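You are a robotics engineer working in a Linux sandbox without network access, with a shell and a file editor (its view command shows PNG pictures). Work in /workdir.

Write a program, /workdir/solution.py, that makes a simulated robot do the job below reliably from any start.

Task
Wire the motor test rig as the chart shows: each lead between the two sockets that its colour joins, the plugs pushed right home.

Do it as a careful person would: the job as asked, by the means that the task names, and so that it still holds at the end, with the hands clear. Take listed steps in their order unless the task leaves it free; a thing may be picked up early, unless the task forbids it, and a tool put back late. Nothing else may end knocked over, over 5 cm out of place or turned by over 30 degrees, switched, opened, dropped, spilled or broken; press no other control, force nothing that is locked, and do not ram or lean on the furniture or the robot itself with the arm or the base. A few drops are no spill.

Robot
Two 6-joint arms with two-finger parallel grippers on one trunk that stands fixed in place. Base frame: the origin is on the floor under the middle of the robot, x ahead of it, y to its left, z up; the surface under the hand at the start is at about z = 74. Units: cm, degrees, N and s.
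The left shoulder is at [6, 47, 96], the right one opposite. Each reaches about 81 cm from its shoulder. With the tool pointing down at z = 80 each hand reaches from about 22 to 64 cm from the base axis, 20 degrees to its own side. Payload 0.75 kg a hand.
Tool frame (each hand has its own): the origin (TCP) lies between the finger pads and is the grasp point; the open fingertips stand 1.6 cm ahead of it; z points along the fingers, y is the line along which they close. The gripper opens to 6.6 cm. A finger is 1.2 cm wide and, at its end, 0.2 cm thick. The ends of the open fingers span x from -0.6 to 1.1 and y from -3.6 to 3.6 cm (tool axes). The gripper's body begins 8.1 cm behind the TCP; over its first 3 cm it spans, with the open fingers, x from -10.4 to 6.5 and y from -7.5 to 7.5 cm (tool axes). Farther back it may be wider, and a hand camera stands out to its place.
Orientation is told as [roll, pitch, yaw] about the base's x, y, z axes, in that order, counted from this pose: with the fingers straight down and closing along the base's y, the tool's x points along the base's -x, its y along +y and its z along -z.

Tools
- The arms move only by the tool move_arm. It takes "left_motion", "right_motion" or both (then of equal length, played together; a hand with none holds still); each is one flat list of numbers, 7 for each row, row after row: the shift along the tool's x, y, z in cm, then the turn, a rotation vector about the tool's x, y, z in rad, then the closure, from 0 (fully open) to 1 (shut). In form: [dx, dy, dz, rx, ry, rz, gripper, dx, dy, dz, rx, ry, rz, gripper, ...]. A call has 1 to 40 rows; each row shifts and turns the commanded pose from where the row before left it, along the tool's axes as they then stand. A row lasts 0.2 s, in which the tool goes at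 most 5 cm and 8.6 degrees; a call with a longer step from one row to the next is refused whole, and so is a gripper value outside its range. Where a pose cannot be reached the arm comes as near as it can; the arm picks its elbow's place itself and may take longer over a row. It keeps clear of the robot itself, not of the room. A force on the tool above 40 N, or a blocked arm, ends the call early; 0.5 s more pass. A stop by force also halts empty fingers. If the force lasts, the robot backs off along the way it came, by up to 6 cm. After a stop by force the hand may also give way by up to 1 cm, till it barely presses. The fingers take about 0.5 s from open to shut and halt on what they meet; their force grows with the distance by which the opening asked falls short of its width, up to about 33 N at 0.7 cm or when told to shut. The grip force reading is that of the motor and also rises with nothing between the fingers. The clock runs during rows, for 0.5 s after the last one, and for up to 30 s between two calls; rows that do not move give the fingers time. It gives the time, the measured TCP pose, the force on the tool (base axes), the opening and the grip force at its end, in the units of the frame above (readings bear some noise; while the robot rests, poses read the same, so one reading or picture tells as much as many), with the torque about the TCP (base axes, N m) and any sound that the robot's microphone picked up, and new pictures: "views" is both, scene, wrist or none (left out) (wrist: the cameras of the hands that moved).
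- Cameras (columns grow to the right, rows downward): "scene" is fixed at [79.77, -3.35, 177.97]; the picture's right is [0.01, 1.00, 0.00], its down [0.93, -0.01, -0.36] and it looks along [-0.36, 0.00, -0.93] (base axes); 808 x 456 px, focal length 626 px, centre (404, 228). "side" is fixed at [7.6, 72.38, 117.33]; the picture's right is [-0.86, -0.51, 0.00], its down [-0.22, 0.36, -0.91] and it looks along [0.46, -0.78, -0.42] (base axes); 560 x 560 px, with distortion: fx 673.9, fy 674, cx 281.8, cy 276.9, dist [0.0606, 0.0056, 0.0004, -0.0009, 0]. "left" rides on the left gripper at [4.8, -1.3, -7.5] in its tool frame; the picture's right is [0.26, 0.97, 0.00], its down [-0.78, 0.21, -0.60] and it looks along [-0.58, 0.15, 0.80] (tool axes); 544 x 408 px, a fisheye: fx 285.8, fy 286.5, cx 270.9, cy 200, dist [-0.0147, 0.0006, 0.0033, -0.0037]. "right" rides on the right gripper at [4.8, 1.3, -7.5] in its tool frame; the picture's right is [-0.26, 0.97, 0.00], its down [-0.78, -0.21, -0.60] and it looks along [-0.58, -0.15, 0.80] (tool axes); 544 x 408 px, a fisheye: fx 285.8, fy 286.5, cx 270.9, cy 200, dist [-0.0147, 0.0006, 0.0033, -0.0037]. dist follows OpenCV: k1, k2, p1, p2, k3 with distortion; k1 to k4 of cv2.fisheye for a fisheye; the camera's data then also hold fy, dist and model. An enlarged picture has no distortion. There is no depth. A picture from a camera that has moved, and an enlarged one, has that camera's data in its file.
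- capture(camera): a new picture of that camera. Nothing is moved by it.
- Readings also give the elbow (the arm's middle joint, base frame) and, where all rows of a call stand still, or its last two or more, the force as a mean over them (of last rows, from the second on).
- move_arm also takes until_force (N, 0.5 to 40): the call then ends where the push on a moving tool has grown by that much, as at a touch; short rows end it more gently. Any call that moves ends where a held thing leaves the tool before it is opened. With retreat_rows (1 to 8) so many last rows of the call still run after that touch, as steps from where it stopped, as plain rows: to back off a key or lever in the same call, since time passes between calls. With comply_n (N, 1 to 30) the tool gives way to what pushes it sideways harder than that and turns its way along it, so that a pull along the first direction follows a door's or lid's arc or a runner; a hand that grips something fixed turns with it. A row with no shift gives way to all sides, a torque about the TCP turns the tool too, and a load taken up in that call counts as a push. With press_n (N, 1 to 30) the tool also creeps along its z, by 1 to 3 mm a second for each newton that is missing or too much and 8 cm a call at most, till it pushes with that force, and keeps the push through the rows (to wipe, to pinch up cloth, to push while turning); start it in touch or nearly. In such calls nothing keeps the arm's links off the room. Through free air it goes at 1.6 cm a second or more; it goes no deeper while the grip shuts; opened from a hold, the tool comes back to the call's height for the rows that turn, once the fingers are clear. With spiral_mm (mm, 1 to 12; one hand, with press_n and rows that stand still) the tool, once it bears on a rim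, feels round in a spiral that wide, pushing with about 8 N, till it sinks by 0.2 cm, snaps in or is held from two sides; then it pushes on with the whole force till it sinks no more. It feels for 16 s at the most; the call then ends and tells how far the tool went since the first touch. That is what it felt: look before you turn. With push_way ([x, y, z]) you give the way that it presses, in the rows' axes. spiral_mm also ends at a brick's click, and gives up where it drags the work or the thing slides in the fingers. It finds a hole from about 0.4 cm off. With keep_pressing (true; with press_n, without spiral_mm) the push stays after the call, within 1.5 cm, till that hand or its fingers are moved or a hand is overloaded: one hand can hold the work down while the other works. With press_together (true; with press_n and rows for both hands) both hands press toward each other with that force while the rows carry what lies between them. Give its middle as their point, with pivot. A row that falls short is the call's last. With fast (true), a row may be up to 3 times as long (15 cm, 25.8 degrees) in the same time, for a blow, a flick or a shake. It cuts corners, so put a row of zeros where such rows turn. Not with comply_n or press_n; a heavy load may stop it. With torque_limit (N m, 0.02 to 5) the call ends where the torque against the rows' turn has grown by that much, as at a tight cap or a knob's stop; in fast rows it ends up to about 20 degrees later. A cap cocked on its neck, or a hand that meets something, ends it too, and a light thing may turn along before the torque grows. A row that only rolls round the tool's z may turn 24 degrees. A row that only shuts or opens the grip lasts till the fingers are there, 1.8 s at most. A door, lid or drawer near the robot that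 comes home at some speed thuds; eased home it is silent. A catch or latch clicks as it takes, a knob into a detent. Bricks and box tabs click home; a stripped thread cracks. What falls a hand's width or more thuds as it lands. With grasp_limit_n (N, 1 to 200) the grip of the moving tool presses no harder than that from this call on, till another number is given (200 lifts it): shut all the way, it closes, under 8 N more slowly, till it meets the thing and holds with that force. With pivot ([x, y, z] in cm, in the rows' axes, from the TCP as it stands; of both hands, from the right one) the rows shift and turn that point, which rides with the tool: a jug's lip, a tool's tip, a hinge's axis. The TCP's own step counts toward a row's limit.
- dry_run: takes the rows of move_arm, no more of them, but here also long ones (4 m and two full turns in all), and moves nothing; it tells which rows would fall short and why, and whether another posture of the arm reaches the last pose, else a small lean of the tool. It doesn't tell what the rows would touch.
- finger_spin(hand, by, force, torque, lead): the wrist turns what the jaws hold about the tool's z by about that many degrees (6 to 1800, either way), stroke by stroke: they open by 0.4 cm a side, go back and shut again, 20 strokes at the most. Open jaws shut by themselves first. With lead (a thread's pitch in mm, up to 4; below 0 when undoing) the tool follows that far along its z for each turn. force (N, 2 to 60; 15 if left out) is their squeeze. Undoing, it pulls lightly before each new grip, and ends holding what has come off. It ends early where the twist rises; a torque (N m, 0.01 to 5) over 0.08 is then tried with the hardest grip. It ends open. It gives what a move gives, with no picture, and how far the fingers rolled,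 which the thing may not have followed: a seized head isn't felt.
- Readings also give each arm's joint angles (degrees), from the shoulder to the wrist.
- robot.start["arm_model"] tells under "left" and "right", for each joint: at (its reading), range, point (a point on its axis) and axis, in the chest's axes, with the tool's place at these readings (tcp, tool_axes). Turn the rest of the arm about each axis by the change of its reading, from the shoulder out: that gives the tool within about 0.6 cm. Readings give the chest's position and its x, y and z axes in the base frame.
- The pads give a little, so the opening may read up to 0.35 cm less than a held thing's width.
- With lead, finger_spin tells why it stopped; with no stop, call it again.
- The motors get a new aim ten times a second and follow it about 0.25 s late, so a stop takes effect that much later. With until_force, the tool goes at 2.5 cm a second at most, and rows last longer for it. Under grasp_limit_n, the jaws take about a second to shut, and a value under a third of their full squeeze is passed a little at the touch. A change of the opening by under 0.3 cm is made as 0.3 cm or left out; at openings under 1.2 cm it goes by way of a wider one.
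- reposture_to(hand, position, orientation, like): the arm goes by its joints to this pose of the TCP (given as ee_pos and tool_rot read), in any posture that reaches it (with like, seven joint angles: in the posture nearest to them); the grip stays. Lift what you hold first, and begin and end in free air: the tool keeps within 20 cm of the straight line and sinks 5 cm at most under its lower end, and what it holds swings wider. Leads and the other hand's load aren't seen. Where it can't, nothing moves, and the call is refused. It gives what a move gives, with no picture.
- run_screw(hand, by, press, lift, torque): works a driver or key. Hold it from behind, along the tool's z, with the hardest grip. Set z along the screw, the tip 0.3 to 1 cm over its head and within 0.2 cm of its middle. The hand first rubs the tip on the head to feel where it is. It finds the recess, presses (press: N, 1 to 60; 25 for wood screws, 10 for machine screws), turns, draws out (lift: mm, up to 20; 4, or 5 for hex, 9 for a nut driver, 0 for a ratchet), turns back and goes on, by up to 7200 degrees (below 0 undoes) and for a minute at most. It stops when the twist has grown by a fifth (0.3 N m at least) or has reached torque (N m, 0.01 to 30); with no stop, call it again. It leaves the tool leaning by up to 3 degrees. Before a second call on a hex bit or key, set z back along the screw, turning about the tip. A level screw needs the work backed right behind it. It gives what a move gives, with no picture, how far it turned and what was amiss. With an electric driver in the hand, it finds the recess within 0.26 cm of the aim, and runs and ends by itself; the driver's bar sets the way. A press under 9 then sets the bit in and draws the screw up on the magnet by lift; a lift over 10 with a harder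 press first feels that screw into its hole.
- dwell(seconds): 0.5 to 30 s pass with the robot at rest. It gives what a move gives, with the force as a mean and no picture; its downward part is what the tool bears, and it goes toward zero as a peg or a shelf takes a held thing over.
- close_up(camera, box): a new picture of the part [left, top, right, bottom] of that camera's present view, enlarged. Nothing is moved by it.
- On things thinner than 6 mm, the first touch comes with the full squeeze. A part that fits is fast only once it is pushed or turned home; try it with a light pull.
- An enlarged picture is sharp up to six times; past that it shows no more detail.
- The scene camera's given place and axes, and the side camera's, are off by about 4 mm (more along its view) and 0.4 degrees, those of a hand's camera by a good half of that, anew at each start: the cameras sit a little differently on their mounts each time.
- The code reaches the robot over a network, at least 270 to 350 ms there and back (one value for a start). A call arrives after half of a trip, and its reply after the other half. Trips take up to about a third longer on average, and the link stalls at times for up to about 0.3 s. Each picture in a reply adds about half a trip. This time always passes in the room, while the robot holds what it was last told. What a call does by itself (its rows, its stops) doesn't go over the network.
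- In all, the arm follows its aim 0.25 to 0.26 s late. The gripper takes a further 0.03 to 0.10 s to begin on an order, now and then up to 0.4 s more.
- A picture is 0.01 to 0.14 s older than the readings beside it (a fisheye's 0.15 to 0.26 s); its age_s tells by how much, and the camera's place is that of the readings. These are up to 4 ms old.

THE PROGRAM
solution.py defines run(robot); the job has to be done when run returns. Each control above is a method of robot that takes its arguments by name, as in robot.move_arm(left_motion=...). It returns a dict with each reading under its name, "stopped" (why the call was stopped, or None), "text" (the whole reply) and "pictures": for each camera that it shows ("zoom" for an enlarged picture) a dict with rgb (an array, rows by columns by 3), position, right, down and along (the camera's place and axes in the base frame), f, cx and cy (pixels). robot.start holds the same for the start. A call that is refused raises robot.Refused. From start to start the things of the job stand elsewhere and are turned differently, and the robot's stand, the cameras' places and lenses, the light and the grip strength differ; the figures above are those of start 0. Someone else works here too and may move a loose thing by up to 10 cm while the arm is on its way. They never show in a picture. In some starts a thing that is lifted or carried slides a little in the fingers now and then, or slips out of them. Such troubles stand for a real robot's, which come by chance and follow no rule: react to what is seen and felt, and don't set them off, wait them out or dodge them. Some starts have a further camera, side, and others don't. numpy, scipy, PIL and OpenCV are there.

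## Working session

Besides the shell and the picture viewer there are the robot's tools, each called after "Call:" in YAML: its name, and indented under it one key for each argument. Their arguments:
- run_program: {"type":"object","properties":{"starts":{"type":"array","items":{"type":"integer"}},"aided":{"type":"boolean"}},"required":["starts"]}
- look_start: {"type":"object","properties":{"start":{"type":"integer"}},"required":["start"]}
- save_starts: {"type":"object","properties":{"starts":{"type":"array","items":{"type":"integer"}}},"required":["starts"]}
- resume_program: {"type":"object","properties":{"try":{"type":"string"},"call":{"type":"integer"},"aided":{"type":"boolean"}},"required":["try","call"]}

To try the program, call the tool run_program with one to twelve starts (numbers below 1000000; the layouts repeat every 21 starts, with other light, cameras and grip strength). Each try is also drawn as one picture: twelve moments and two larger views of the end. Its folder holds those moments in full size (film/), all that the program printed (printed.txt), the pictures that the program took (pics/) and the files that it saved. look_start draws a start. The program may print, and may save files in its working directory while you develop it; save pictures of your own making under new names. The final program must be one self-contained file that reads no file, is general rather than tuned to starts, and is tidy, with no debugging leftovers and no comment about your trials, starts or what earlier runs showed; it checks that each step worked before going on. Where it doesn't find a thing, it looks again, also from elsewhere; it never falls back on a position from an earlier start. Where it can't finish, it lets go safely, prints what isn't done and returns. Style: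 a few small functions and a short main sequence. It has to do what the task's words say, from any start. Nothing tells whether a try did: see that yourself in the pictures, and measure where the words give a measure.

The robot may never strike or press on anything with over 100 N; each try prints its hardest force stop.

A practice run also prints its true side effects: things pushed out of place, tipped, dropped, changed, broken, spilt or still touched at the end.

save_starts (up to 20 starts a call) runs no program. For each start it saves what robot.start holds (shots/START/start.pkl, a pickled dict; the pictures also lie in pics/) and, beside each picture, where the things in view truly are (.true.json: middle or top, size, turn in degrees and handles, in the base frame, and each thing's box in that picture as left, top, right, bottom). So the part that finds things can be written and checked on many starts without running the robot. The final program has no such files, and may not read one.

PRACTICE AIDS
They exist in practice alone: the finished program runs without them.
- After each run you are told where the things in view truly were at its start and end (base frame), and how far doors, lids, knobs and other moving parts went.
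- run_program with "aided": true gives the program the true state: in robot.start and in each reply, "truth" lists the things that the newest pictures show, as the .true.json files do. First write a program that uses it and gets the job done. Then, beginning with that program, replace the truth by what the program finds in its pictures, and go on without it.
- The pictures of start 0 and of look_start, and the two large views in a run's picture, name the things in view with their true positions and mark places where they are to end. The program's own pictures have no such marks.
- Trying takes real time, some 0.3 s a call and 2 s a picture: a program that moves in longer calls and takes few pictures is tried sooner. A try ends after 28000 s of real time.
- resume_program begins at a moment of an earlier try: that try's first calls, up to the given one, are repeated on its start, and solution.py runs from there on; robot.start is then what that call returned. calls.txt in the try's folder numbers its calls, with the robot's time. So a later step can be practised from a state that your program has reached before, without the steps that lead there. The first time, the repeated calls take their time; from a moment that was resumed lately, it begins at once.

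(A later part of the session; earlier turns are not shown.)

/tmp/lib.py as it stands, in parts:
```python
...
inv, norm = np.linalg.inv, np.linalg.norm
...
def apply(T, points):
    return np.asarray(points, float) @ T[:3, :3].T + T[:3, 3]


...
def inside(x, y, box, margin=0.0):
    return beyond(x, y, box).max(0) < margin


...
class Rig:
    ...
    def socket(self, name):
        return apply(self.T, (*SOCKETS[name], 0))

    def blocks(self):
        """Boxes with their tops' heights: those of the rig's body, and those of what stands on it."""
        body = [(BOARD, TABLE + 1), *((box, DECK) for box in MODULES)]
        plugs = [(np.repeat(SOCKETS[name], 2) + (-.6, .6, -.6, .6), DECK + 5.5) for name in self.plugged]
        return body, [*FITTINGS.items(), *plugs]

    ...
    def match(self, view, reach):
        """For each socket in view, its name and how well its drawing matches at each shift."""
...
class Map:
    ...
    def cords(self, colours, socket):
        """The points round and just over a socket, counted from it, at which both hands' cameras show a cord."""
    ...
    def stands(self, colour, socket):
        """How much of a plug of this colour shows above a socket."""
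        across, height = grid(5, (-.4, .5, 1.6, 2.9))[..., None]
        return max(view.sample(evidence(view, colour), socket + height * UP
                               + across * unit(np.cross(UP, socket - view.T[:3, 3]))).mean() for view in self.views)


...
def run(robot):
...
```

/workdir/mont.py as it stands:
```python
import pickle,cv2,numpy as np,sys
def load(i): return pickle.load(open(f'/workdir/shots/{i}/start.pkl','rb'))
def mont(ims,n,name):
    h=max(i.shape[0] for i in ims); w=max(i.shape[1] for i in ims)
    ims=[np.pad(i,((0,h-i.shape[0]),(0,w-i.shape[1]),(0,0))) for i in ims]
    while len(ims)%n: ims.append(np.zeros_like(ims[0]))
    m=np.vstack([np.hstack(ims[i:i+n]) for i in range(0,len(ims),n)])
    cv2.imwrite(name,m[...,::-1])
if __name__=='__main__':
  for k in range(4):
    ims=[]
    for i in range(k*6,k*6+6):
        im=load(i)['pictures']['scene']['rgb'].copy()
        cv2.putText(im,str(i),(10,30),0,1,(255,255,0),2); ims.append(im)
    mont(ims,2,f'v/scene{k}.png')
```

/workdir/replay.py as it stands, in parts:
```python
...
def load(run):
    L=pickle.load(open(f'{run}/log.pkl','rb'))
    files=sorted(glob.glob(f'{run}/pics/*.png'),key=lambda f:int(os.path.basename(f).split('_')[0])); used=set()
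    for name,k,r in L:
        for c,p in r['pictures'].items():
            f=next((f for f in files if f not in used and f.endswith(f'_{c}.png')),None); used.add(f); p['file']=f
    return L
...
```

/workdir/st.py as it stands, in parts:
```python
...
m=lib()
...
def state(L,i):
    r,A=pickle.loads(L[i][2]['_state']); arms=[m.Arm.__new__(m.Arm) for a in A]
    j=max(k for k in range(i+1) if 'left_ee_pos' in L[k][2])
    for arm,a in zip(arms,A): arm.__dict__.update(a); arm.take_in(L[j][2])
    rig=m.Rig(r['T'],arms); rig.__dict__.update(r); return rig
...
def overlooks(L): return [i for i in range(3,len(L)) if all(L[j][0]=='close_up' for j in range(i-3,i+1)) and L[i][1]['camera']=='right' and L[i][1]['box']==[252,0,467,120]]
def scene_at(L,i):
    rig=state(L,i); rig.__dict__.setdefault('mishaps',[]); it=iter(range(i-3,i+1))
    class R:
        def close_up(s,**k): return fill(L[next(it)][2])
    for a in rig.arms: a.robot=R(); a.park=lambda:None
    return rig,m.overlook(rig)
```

View /workdir/v/m.png

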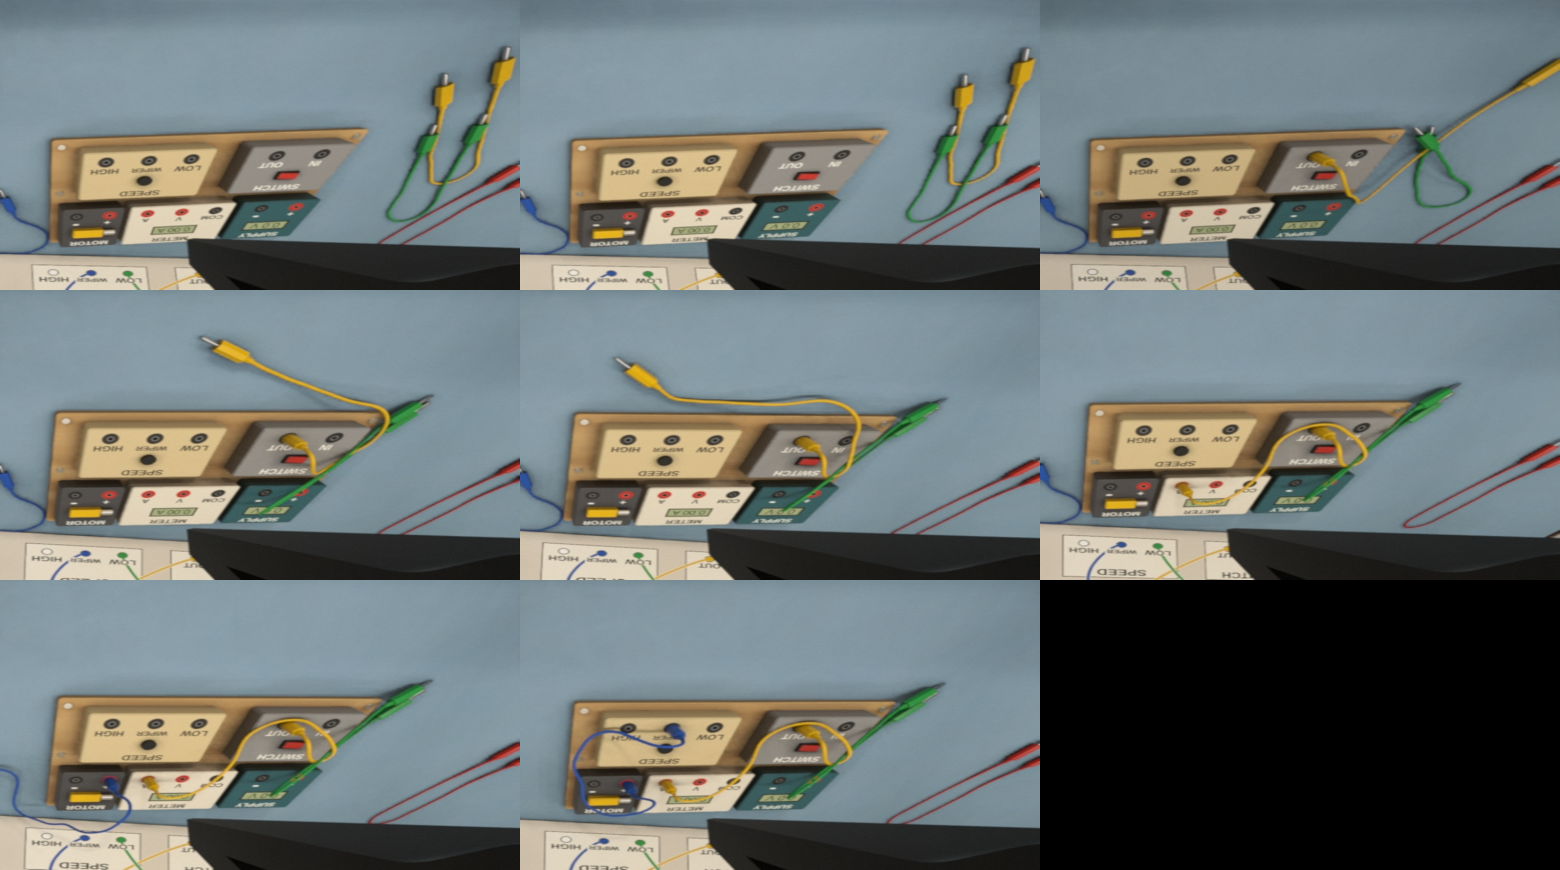

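```bash
cd /workdir && cat > t_gone.py <<'E'
from st import *
import glob,re
from multiprocessing import Pool
W=dict(red=('SUPPLY +','SWITCH IN'),yellow=('SWITCH OUT','METER A'),green=('METER COM','SPEED LOW'),blue=('MOTOR +','SPEED WIPER'),black=('MOTOR -','SUPPLY -'))
def one(run):
    L=load(run); out=[]; cords=[]
    notes=open(run+'/notes.txt').read()
    for i in overlooks(L)[1:16]:
        try: rig,sc=scene_at(L,i)
        except Exception as e: print(run,i,e); continue
        T=[t for j in range(i-3,i+1) for t in L[j][2].get('truth',[]) if 'plug' in t['name']]
        ms=[{n:float(s.max()) for n,s in rig.match(v,3)} for v in sc.views]
        ws={}
        for col,names in W.items():
            for n in names:
                there=any(t['name']==col+' plug' and np.linalg.norm(np.array(t['centre'])-rig.socket(n)-(0,0,1.3))<1 for t in T)
                out.append((there,n in rig.entered,float(sc.stands(col,rig.socket(n))),max(d.get(n,0) for d in ms),n,run[5:],i))
        mm=re.search(r'\[%d\] cord ([A-Z]+ [A-Z+-]+)'%i,notes)
        if mm:
            n=mm[1]; col=[c for c in W if n in W[c]][0]
            for c in ('yellow','green','blue','red'):
                if c!=col:
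                    g=np.linalg.norm(sc.cords([c],rig.socket(n))[:,:2],axis=1)
                    if (g<1.2).sum()>2: cords.append((run[5:],i,n,c,c in rig.plugged.values(),int((g<1.2).sum())))
    return out,cords
if __name__=='__main__':
    with Pool(2) as p: R=p.map(one,sorted(glob.glob('runs/03[78]_*')))
    O=[o for r in R for o in r[0]]; C=[c for r in R for c in r[1]]
    pickle.dump((O,C),open('gone.pkl','wb'))
    for c in C: print(c)
E
sed -n 1,40p replay.py; time python3 t_gone.py
```

```text
import pickle,glob,cv2,numpy as np,types,sys,os
def load(run):
    L=pickle.load(open(f'{run}/log.pkl','rb'))
    files=sorted(glob.glob(f'{run}/pics/*.png'),key=lambda f:int(os.path.basename(f).split('_')[0])); used=set()
    for name,k,r in L:
        for c,p in r['pictures'].items():
            f=next((f for f in files if f not in used and f.endswith(f'_{c}.png')),None); used.add(f); p['file']=f
    return L
def fill(r):
    r=dict(r); r['pictures']={c:dict(p,rgb=cv2.imread(p['file'])[...,::-1].copy()) for c,p in r['pictures'].items() if p['file']}; return r
class End(BaseException): pass
class Replay:
    class Refused(Exception): pass
    def __init__(s,run,upto=1e9):
        s.L=load(run); s.i=0; s.start=fill(s.L[0][2]); s.upto=upto
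    def __getattr__(s,name):
        def f(**k):
            s.i+=1
            if s.i>=min(len(s.L),s.upto+1): raise End('end')
            if s.L[s.i][0]!=name: raise End(f'diverged at {s.i}: {name} vs {s.L[s.i][0]}')
            return fill(s.L[s.i][2])
        return f
def module(path):
    m=types.ModuleType('sol'); exec(compile(open(path).read(),path,'exec'),m.__dict__); m._live=True; return m
def lib():
    m=types.ModuleType('sol'); src=''.join(open(f).read() for f in sorted(glob.glob('/workdir/src/*.py')))
    open('/tmp/lib.py','w').write(src); exec(compile(src,'/tmp/lib.py','exec'),m.__dict__); m.dbg=lambda *a:None; return m
np.set_printoptions(suppress=True,precision=2,linewidth=200)
('037_start100', 111, 'METER A', 'red', False, 20)
('037_start100', 212, 'MOTOR +', 'red', False, 23)
('037_start100', 423, 'SUPPLY -', 'yellow', True, 15)
('037_start100', 436, 'SUPPLY -', 'yellow', True, 16)
('037_start100', 511, 'METER COM', 'yellow', True, 69)
('037_start64', 99, 'METER A', 'red', False, 3)
('037_start64', 191, 'MOTOR +', 'red', False, 7)
('037_start64', 334, 'MOTOR -', 'blue', True, 8)
('037_start64', 577, 'SPEED LOW', 'yellow', True, 21)
('037_start64', 589, 'SPEED LOW', 'yellow', True, 23)
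('037_start64', 602, 'SPEED LOW', 'yellow', True, 16)
('037_start86', 210, 'MOTOR +', 'red', False, 5)
('037_start89', 113, 'METER A', 'red', False, 30)
('037_start89', 210, 'MOTOR +', 'red', False, 21)
('037_start90', 165, 'METER A', 'red', False, 5)
('037_start90', 374, 'MOTOR +', 'red', False, 7)
('037_start90', 840, 'METER COM', 'yellow', True, 95)
('037_start90', 990, 'METER COM', 'yellow', True, 99)
('037_start91', 108, 'METER A', 'red', False, 10)
('037_start91', 208, 'MOTOR +', 'red', False, 11)
('037_start91', 761, 'SUPPLY +', 'green', True, 147)
('037_start91', 774, 'SUPPLY +', 'green', True, 146)
('037_start92', 106, 'METER A', 'red', False, 6)
('037_start92', 171, 'MOTOR +', 'red', False, 4)
('037_start92', 597, 'SPEED LOW', 'yellow', True, 6)
('037_start94', 107, 'METER A', 'red', False, 9)
('037_start94', 178, 'MOTOR +', 'red', False, 17)
('037_start94', 396, 'SUPPLY -', 'yellow', True, 206)
('037_start95', 531, 'SUPPLY -', 'yellow', True, 160)
('037_start95', 543, 'SUPPLY -', 'yellow', True, 97)
('037_start95', 556, 'SUPPLY -', 'yellow', True, 98)
('037_start95', 650, 'METER COM', 'yellow', True, 29)
('037_start96', 106, 'METER A', 'red', False, 17)
('037_start96', 207, 'MOTOR +', 'red', False, 14)
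('037_start96', 341, 'MOTOR -', 'blue', True, 70)
('037_start96', 353, 'MOTOR -', 'blue', True, 31)
('037_start96', 365, 'MOTOR -', 'blue', True, 5)
('037_start98', 481, 'METER COM', 'yellow', True, 21)
('037_start99', 97, 'METER A', 'red', False, 15)
('037_start99', 202, 'MOTOR +', 'red', False, 10)
('037_start99', 351, 'MOTOR -', 'blue', True, 54)
('038_start101', 108, 'METER A', 'red', False, 4)
('038_start101', 205, 'MOTOR +', 'red', False, 20)
('038_start102', 112, 'METER A', 'red', False, 14)
('038_start102', 184, 'METER A', 'red', False, 16)
('038_start102', 246, 'METER A', 'red', False, 17)
('038_start102', 308, 'METER A', 'red', False, 17)
('038_start102', 372, 'MOTOR +', 'red', False, 22)
('038_start102', 409, 'MOTOR +', 'red', False, 20)
('038_start102', 643, 'SUPPLY -', 'yellow', True, 22)
('038_start102', 712, 'METER COM', 'yellow', True, 6)
('038_start102', 919, 'SUPPLY +', 'yellow', True, 304)
('038_start103', 115, 'METER A', 'red', False, 25)
('038_start103', 217, 'MOTOR +', 'red', False, 26)
('038_start103', 646, 'SPEED LOW', 'yellow', True, 10)
('038_start104', 93, 'METER A', 'red', False, 20)
('038_start104', 191, 'MOTOR +', 'red', False, 33)
('038_start104', 479, 'MOTOR -', 'blue', True, 8)
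('038_start104', 500, 'MOTOR -', 'blue', True, 78)
('038_start105', 110, 'METER A', 'red', False, 3)
('038_start105', 414, 'SUPPLY -', 'yellow', True, 4)
('038_start108', 651, 'SUPPLY -', 'green', False, 12)
('038_start109', 104, 'METER A', 'red', False, 8)
('038_start109', 357, 'MOTOR -', 'blue', True, 8)
('038_start109', 632, 'SPEED LOW', 'yellow', True, 103)
('038_start109', 646, 'SPEED LOW', 'yellow', True, 21)
('038_start109', 743, 'SUPPLY +', 'green', True, 11)
('038_start114', 106, 'METER A', 'red', False, 15)
('038_start114', 205, 'MOTOR +', 'red', False, 17)
('038_start118', 100, 'METER A', 'red', False, 6)
('038_start118', 199, 'MOTOR +', 'red', False, 18)
('038_start118', 396, 'SUPPLY -', 'yellow', True, 25)
('038_start94', 109, 'METER A', 'red', False, 14)
('038_start94', 179, 'MOTOR +', 'red', False, 13)
('038_start94', 394, 'SUPPLY -', 'yellow', True, 46)
real	1m49.560s
user	3m18.841s
sys	0m2.208s
```

```bash
cd /workdir && python3 - <<'E'
import pickle,numpy as np
O,C=pickle.load(open('gone.pkl','rb'))
P=[o for o in O if o[0]]; N=[o for o in O if not o[0]]
print(len(P),len(N))
print('filled: stands',np.percentile([o[2] for o in P],[0,1,5,50]),'match',np.percentile([o[3] for o in P],[50,95,99,100]))
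print('empty: stands',np.percentile([o[2] for o in N],[50,95,99,100]),'match',np.percentile([o[3] for o in N],[0,1,5,10,25,50]))
for o in sorted(P,key=lambda o:o[2])[:12]: print('P',o)
for n in sorted({o[4] for o in O}):
    print(n,'filled match',np.percentile([o[3] for o in P if o[4]==n] or [0],[50,95,100]).round(2),'empty match',np.percentile([o[3] for o in N if o[4]==n],[1,10,50]).round(2),'stands filled',np.percentile([o[2] for o in P if o[4]==n] or [0],[0,5,50]).round(2),'empty',np.percentile([o[2] for o in N if o[4]==n],[50,95,100]).round(2))
E
grep -l GONE runs/03*/notes.txt | while read f; do echo $f $(grep GONE $f | cut -c1-40 | tr '\n' ';'); done
```

```text
1394 1606
filled: stands [0.43767318 0.86663184 0.90568897 0.99445325] match [0.71309024 0.80126354 0.81253989 0.86868638]
empty: stands [0.         0.9637709  0.99998904 1.        ] match [0.18617208 0.21656535 0.69622356 0.83738455 0.94983584 0.97417006]
P (True, True, 0.4376731812953949, 0.4941084682941437, 'SUPPLY -', '038_start118', 793)
P (True, True, 0.48441433906555176, 0.7093456983566284, 'SUPPLY -', '038_start118', 720)
P (True, True, 0.488752156496048, 0.7034934759140015, 'SUPPLY -', '038_start118', 645)
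P (True, True, 0.5560064315795898, 0.7102669477462769, 'SUPPLY -', '037_start91', 761)
P (True, True, 0.5783880949020386, 0.6928037405014038, 'SUPPLY -', '037_start91', 774)
P (True, True, 0.6682249307632446, 0.7010154724121094, 'SUPPLY -', '038_start94', 1000)
P (True, False, 0.726772665977478, 0.7021929025650024, 'SUPPLY -', '038_start118', 841)
P (True, True, 0.7972423434257507, 0.7941511273384094, 'METER COM', '037_start86', 776)
P (True, True, 0.8098852634429932, 0.7012906670570374, 'SUPPLY -', '038_start118', 569)
P (True, True, 0.8375658988952637, 0.5404524803161621, 'SUPPLY +', '038_start109', 804)
P (True, True, 0.8523479104042053, 0.7993420362472534, 'SPEED WIPER', '038_start118', 841)
P (True, True, 0.8524372577667236, 0.5560652613639832, 'SUPPLY +', '037_start86', 776)
METER A filled match [0.74 0.76 0.78] empty match [0.7  0.72 0.97] stands filled [0.94 0.99 1.  ] empty [0.06 1.   1.  ]
METER COM filled match [0.8  0.82 0.86] empty match [0.77 0.86 0.98] stands filled [0.8  0.92 0.99] empty [0.   0.05 0.99]
MOTOR + filled match [0.2  0.23 0.27] empty match [0.19 0.22 0.96] stands filled [0.86 0.9  0.98] empty [0.   0.98 0.99]
MOTOR - filled match [0.63 0.66 0.68] empty match [0.5  0.64 0.94] stands filled [0.89 0.93 1.  ] empty [0.24 1.   1.  ]
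SPEED LOW filled match [0.78 0.8  0.8 ] empty match [0.79 0.93 0.99] stands filled [0.94 0.98 1.  ] empty [0.   0.02 1.  ]
SPEED WIPER filled match [0.79 0.81 0.87] empty match [0.79 0.8  0.99] stands filled [0.85 0.88 0.94] empty [0.   0.97 0.98]
SUPPLY + filled match [0.54 0.59 0.6 ] empty match [0.46 0.94 0.96] stands filled [0.84 0.87 0.99] empty [0.   0.   0.99]
SUPPLY - filled match [0.71 0.73 0.78] empty match [0.2  0.5  0.94] stands filled [0.44 0.75 1.  ] empty [0.01 0.28 1.  ]
SWITCH IN filled match [0.76 0.78 0.78] empty match [0.84 0.97 0.99] stands filled [0.93 0.94 1.  ] empty [0. 0. 1.]
SWITCH OUT filled match [0.71 0.75 0.77] empty match [0.69 0.69 0.98] stands filled [0.97 0.99 1.  ] empty [0. 1. 1.]
runs/031_start40/notes.txt [1123] GONE SUPPLY - 0.4018467;
runs/038_start118/notes.txt [793] GONE SUPPLY - 0.43767318;[841] GONE SUPPLY + 0.0;
```

```bash
cd /workdir && cat > t_s4.py <<'E'
from st import *
T,F=pickle.load(open('insp.pkl','rb')); Ls={}
def rigat(run,i):
    if run not in Ls: Ls[run]=pickle.load(open('runs/'+run+'/log.pkl','rb'))
    return state(Ls[run],i)
for tag,S in (('F',F),('T',T)):
  for t in sorted(S,key=lambda t:-(t[1]+t[2])):
    s,a,b,c,run,i,col,p=t
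    if tag=='F' and a+b<.98 or tag=='T' and (s>.6 and b>.35): continue
    rig=rigat(run,i); x,y,z=m.apply(m.inv(rig.T),p)
    fixed=any(m.inside(x,y,box,.4) for box,top in rig.blocks()[1]) or m.inside(x,y,m.CHART,-3)
    if tag=='T' or not fixed: print(tag,fixed,s,a,b,c,run,i,col,p,np.round((x,y),1))
E
python3 t_s4.py | awk '!(/^T/ && /038_start108/ && ++n>6)'
```

```text
F False 1.14 0.88 0.83 0.78 035_start42 707 red [53.76 16.42 74.37] [ 3.3 26.8]
F False 1.16 0.84 0.82 0.8 035_start42 42 yellow [43.08 19.44 74.31] [-7.4 29.9]
F False 1.16 0.86 0.79 0.76 035_start42 650 red [38.75 28.41 74.41] [-11.7  38.8]
F False 1.15 0.82 0.82 0.73 036_start63 653 red [38.76 28.27 74.46] [-11.8  38.8]
F False 1.08 0.82 0.81 0.81 036_start63 282 blue [ 36.61 -23.68  74.94] [-14.  -13.2]
F False 1.16 0.81 0.74 0.72 036_start63 42 yellow [43.12 19.28 74.22] [-7.4 29.8]
F False 1.16 0.8 0.75 0.74 038_start105 604 green [44.66  8.58 74.93] [-5.9 19. ]
F False 1.16 0.8 0.73 0.73 038_start105 42 yellow [43.08 19.45 74.24] [-7.4 29.8]
F False 0.67 0.79 0.73 0.3 038_start105 737 red [54.14 16.52 74.22] [ 3.7 26.9]
F False 1.15 0.76 0.71 0.6 036_start63 583 green [45.83  8.85 74.23] [-4.7 19.4]
F False 0.55 0.73 0.6 0.57 037_start91 525 green [49.75 26.76 73.5 ] [ 0.2 31.7]
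F False 0.52 0.69 0.61 0.5 038_start118 1114 black [53.78  2.41 80.43] [4.7 7.8]
F False 0.66 0.64 0.63 0.61 038_start118 870 black [53.51  2.82 79.8 ] [4.4 8.2]
F False 0.58 0.71 0.56 0.53 038_start118 888 black [53.66  2.73 79.7 ] [4.5 8.2]
F False 0.47 0.63 0.62 0.41 038_start108 1321 black [ 57.71 -21.82  76.43] [  8.5 -16.2]
F False 0.62 0.63 0.59 0.52 038_start118 847 black [53.49  2.9  79.78] [4.4 8.3]
F False 0.67 0.61 0.6 0.56 038_start118 894 black [53.55  2.79 79.81] [4.4 8.2]
F False 0.51 0.89 0.29 0.24 037_start91 585 green [45.09 27.79 76.14] [-4.4 32.8]
F False 0.49 0.62 0.55 0.51 038_start118 864 black [53.76  2.81 79.44] [4.6 8.2]
F False 0.56 0.62 0.55 0.44 038_start118 1363 black [54.31  2.3  78.98] [5.2 7.7]
F False 0.36 0.6 0.54 0.0 038_start118 1383 black [53.95  2.43 79.51] [4.8 7.9]
F False 0.52 0.62 0.52 0.51 038_start118 1524 black [53.62  2.72 80.77] [4.5 8.1]
F False 0.52 0.6 0.52 0.47 038_start118 1461 black [53.84  2.33 80.41] [4.7 7.8]
F False 0.54 0.57 0.55 0.51 038_start118 1467 black [54.07  2.63 78.39] [4.9 8.1]
F False 0.38 0.59 0.52 0.0 038_start102 1432 yellow [43.45 -3.73 81.02] [-5.7  6.7]
F False 0.39 0.62 0.49 0.0 038_start102 1496 yellow [43.45 -3.73 81.01] [-5.7  6.7]
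F False 0.52 0.57 0.53 0.47 038_start118 1296 black [53.93  2.3  80.34] [4.8 7.7]
F False 0.33 0.63 0.46 0.27 038_start102 1217 yellow [52.76 -1.21 78.88] [3.6 9.3]
F False 0.49 0.54 0.54 0.33 038_start118 1431 black [ 52.41 -15.95  76.85] [  3.3 -10.5]
F False 0.56 0.55 0.52 0.29 038_start118 1127 black [ 52.34 -15.91  76.97] [  3.3 -10.5]
F False 0.48 0.56 0.51 0.29 038_start118 1537 black [ 52.36 -15.96  76.9 ] [  3.3 -10.5]
F False 0.36 0.62 0.44 0.0 038_start102 1115 yellow [43.46 -3.73 81.03] [-5.7  6.7]
F False 0.56 0.61 0.45 0.42 038_start108 1328 black [54.98 -0.12 78.33] [5.7 5.5]
F False 0.34 0.56 0.49 0.21 038_start102 1127 yellow [53.08 -1.34 78.29] [3.9 9.1]
F False 0.47 0.56 0.49 0.19 038_start118 1177 black [53.69  2.65 80.61] [4.6 8.1]
F False 0.33 0.58 0.47 0.0 038_start102 1287 yellow [52.83 -1.08 78.7 ] [3.6 9.4]
F False 0.53 0.54 0.5 0.27 038_start118 1253 black [ 52.39 -15.95  76.85] [  3.3 -10.5]
F False 0.54 0.52 0.5 0.37 038_start118 1240 black [53.83  2.37 80.47] [4.7 7.8]
F False 0.46 0.56 0.46 0.4 038_start118 1530 black [53.93  2.5  78.53] [4.8 7.9]
F False 0.35 0.52 0.49 0.31 038_start102 1401 yellow [55.13  4.26 74.42] [ 5.9 14.7]
F False 0.58 0.52 0.49 0.43 038_start118 1357 black [53.95  2.23 80.29] [4.8 7.7]
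F False 0.53 0.53 0.48 0.3 038_start118 1474 black [ 52.33 -15.91  77.05] [  3.2 -10.5]
F False 0.35 0.5 0.49 0.34 038_start102 1458 yellow [54.89  4.3  74.53] [ 5.7 14.8]
F False 0.49 0.51 0.48 0.29 038_start118 1309 black [ 52.32 -15.91  77.04] [  3.2 -10.5]
F False 0.34 0.56 0.42 0.29 038_start102 1508 yellow [52.88 -1.27 78.68] [3.7 9.2]
F False 0.56 0.53 0.45 0.44 038_start108 1454 black [54.96 -0.03 78.5 ] [5.7 5.6]
F False 0.48 0.49 0.49 0.37 038_start118 1223 black [54.2  -0.54 77.45] [5.1 4.9]
T False 0.55 0.9 0.78 0.37 037_start91 597 green [46.23 30.3  75.42] [-3.3 35.3]
T False 0.56 0.73 0.68 0.45 038_start108 1130 black [ 58.38 -22.16  75.31] [  9.2 -16.5]
T False 0.58 0.72 0.68 0.0 038_start108 657 black [ 58.64 -22.45  75.05] [  9.5 -16.8]
T False 0.4 0.9 0.5 0.09 038_start108 1168 black [ 59.   -22.61  74.15] [  9.8 -17. ]
T False 0.58 0.7 0.67 0.0 038_start108 596 black [ 58.64 -22.45  75.19] [  9.5 -16.8]
T False 0.58 0.69 0.68 0.0 038_start108 1033 black [ 58.8  -22.54  74.83] [  9.6 -16.9]
T False 0.57 0.69 0.68 0.0 038_start108 1116 black [ 58.93 -22.61  74.7 ] [  9.7 -17. ]
T False 0.38 0.63 0.56 0.33 037_start91 549 green [47.17 33.09 75.48] [-2.3 38.1]
T False 0.26 0.67 0.51 0.0 038_start102 196 yellow [ 51.56 -12.78  78.  ] [ 2.4 -2.3]
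T False 0.25 0.63 0.53 0.46 038_start102 258 yellow [ 51.55 -12.8   77.97] [ 2.4 -2.3]
T False 0.25 0.63 0.48 0.0 038_start102 320 yellow [ 51.57 -12.76  78.01] [ 2.4 -2.3]
T False 0.43 0.6 0.41 0.4 038_start102 1414 yellow [ 51.47 -12.72  78.07] [ 2.3 -2.2]
T False 0.37 0.5 0.37 0.31 036_start66 136 yellow [35.67 -7.93 73.64] [-13.6  -2.3]
```

```bash
cd /workdir && diff <(cat old/src_037/f_job.py) src/f_job.py | head -60; python3 - <<'E'
import re,glob,numpy as np
for run in sorted(glob.glob('runs/03[35678]_*')):
    N=open(run+'/notes.txt').read().split('\n')
    for k,l in enumerate(N):
        mm=re.match(r'\[(\d+)\] held (\S+) (\S+) \[(.*?)\] \[(.*?)\]',l)
        if mm and float(mm[2])>.5 and np.linalg.norm(np.array(mm[5].split(),float))>13:
            nxt=next((x for x in N[k:] if 'DONE' in x or 'SETBACK' in x),'')
            print(run[5:],mm[1],mm[2],mm[5],'->',nxt[:70])
E
```

```text
79c79,81
<         if plug is not None and all(norm(plug[:3, 3] - rig.socket(name)) > 1.2 for name in rig.plugged):
---
>         if plug is None or inside(*(inv(rig.T) @ plug)[:2, 3], CHART, -3):
>             continue
>         if all(norm(plug[:3, 3] - rig.socket(name)) > 1.2 for name in rig.plugged):
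255,257c257,258
< def shove(arm, forces, enough):
<     """Pushes ever harder on a plug in its socket, rocking it, till it snaps in or the hand has gone far enough."""
<     arm.snaps = 0
---
> def shove(arm, forces, enough=lambda: False):
>     """Pushes ever harder on a plug in its socket, rocking it, till that is enough."""
259c260
<         if arm.snaps or enough():
---
>         if enough():
262c263
<         dbg("  bear", force, apply(arm.plug, TIP), arm.force, arm.snaps > 0, _truth(arm.plug[:3, 3] - UP))
---
>         dbg("  bear", force, apply(arm.plug, TIP), arm.force, arm.snapped, _truth(arm.plug[:3, 3] - UP))
298c299
<         shove(arm, (14, 20), lambda: not .45 < depth(arm, home) < 1.7)
---
>         shove(arm, (14, 20), lambda: arm.snapped or not .45 < depth(arm, home) < 1.7)
307a309
>     arm.snapped = False
340a343,357
> def approach(rig, arm, home):
>     """Brings the open fingers up to a plug that stands in its socket."""
>     call_up(rig, arm)
>     tool = shifted(home, UP) @ inv(hold())
>     arm.open_to(AJAR + .8)
>     arm.travel(backed(tool, 4))
>     arm.settle(backed(tool, 2), .3, PINCH)
> 
> 
> def reach_round(arm, home):
>     arm.held = hold()
>     arm.open_to(AJAR, 3)
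>     arm.settle(shifted(home, .45 * UP) @ inv(arm.held), .15, PINCH)
> 
> 
346d362
<     arm.held = hold()
348,349c364
<         arm.open_to(AJAR, 3)
<         arm.settle(shifted(home, .45 * UP) @ inv(arm.held), .15, PINCH)
---
>         reach_round(arm, home)
359,361c374,377
<             shove(arm, (14, 21, 26, 29, 31, 33)[:4 + 2 * pushes], lambda: depth(arm, home) > 1.7)
<             if arm.snaps:  # it snaps in a little short of home
<                 shove(arm, (14, 24), lambda: False)
---
>             shove(arm, (14, 21, 26, 29, 31, 33)[:4 + 2 * pushes], lambda: arm.snapped or depth(arm, home) > 1.7)
>             if arm.snapped:  # it snaps in a little short of home
>                 shove(arm, (14, 23))
>             arm.snapped = False
374,376c390
033_start36 274 0.77 -0.29 14.41  0.55 -> [310] DONE SPEED LOW T[44.6, -12.6, 79.3]/1
033_start36 279 0.81 -0.68 13.25  0.41 -> [310] DONE SPEED LOW T[44.6, -12.6, 79.3]/1
035_start45 659 0.67  1.65 16.81 -0.1  -> [688] DONE METER COM T[54.0, -2.4, 79.3]/1
035_start54 167 0.77  -0.14 -13.78  -0.78 -> [194] DONE METER A T[54.0, -15.0, 79.3]/1
035_start59 547 0.83  2.96 14.91 -0.03 -> [595] SETBACK the pin didn't go in straight
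035_start59 555 0.66  2.27 21.04  0.32 -> [595] SETBACK the pin didn't go in straight
036_start59 611 0.75  -0.63 -13.41   0.15 -> [650] DONE SPEED LOW T[44.6, -7.6, 79.3]/1
036_start59 616 0.68  -0.27 -14.03   0.21 -> [650] DONE SPEED LOW T[44.6, -7.6, 79.3]/1
036_start66 351 0.81   0.97 -13.3   -1.33 -> [380] DONE SPEED WIPER T[44.6, -11.6, 79.3]/0
036_start66 356 0.76   1.08 -15.17  -1.69 -> [380] DONE SPEED WIPER T[44.6, -11.6, 79.3]/0
036_start76 567 0.65  0.02 17.51  0.44 -> [632] SETBACK the pin didn't find the socket
036_start76 577 0.72 -0.09 19.79  0.42 -> [632] SETBACK the pin didn't find the socket
036_start76 590 0.69  0.07 18.3   0.35 -> [632] SETBACK the pin didn't find the socket
036_start76 596 0.72  0.06 18.23  0.28 -> [632] SETBACK the pin didn't find the socket
036_start76 607 0.68  0.23 19.42  0.16 -> [632] SETBACK the pin didn't find the socket
036_start76 619 0.75  0.24 18.74  0.2  -> [632] SETBACK the pin didn't find the socket
036_start76 862 0.76  -0.87 -14.33   0.58 -> [892] DONE SPEED LOW T[44.6, -7.6, 79.3]/1
036_start82 614 0.69   0.84 -13.4    0.25 -> [657] DONE SPEED LOW T[44.6, -7.6, 79.3]/1
036_start82 616 0.63   0.05 -15.61   0.41 -> [657] DONE SPEED LOW T[44.6, -7.6, 79.3]/1
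036_start82 622 0.77   0.01 -15.98   0.61 -> [657] DONE SPEED LOW T[44.6, -7.6, 79.3]/1
037_start95 171 0.7   0.92 -14.69  -1.21 -> [202] DONE METER A T[54.0, -10.0, 79.3]/1
038_start102 172 0.71  -0.94 -15.2   -0.54 -> [176] SETBACK the plug has turned in the fingers
038_start102 1012 0.8 -0.31 16.06  0.05 -> [1014] SETBACK the plug has turned in the fingers
038_start102 1014 0.8 -0.8  16.54 -0.01 -> [1014] SETBACK the plug has turned in the fingers
038_start103 305 0.8  0.5  13.25 -0.38 -> [314] SETBACK the plug has turned in the fingers
038_start103 307 0.66  0.4  14.66 -0.66 -> [314] SETBACK the plug has turned in the fingers
038_start103 312 0.69 -0.14 17.83 -0.63 -> [314] SETBACK the plug has turned in the fingers
038_start108 426 0.63 -0.57 13.34 -0.9  -> [456] DONE MOTOR - T[54.0, -17.8, 79.3]/0
038_start118 606 0.78  -1.17 -13.09   0.87 -> [638] DONE SPEED LOW T[44.6, -7.6, 79.3]/1
```

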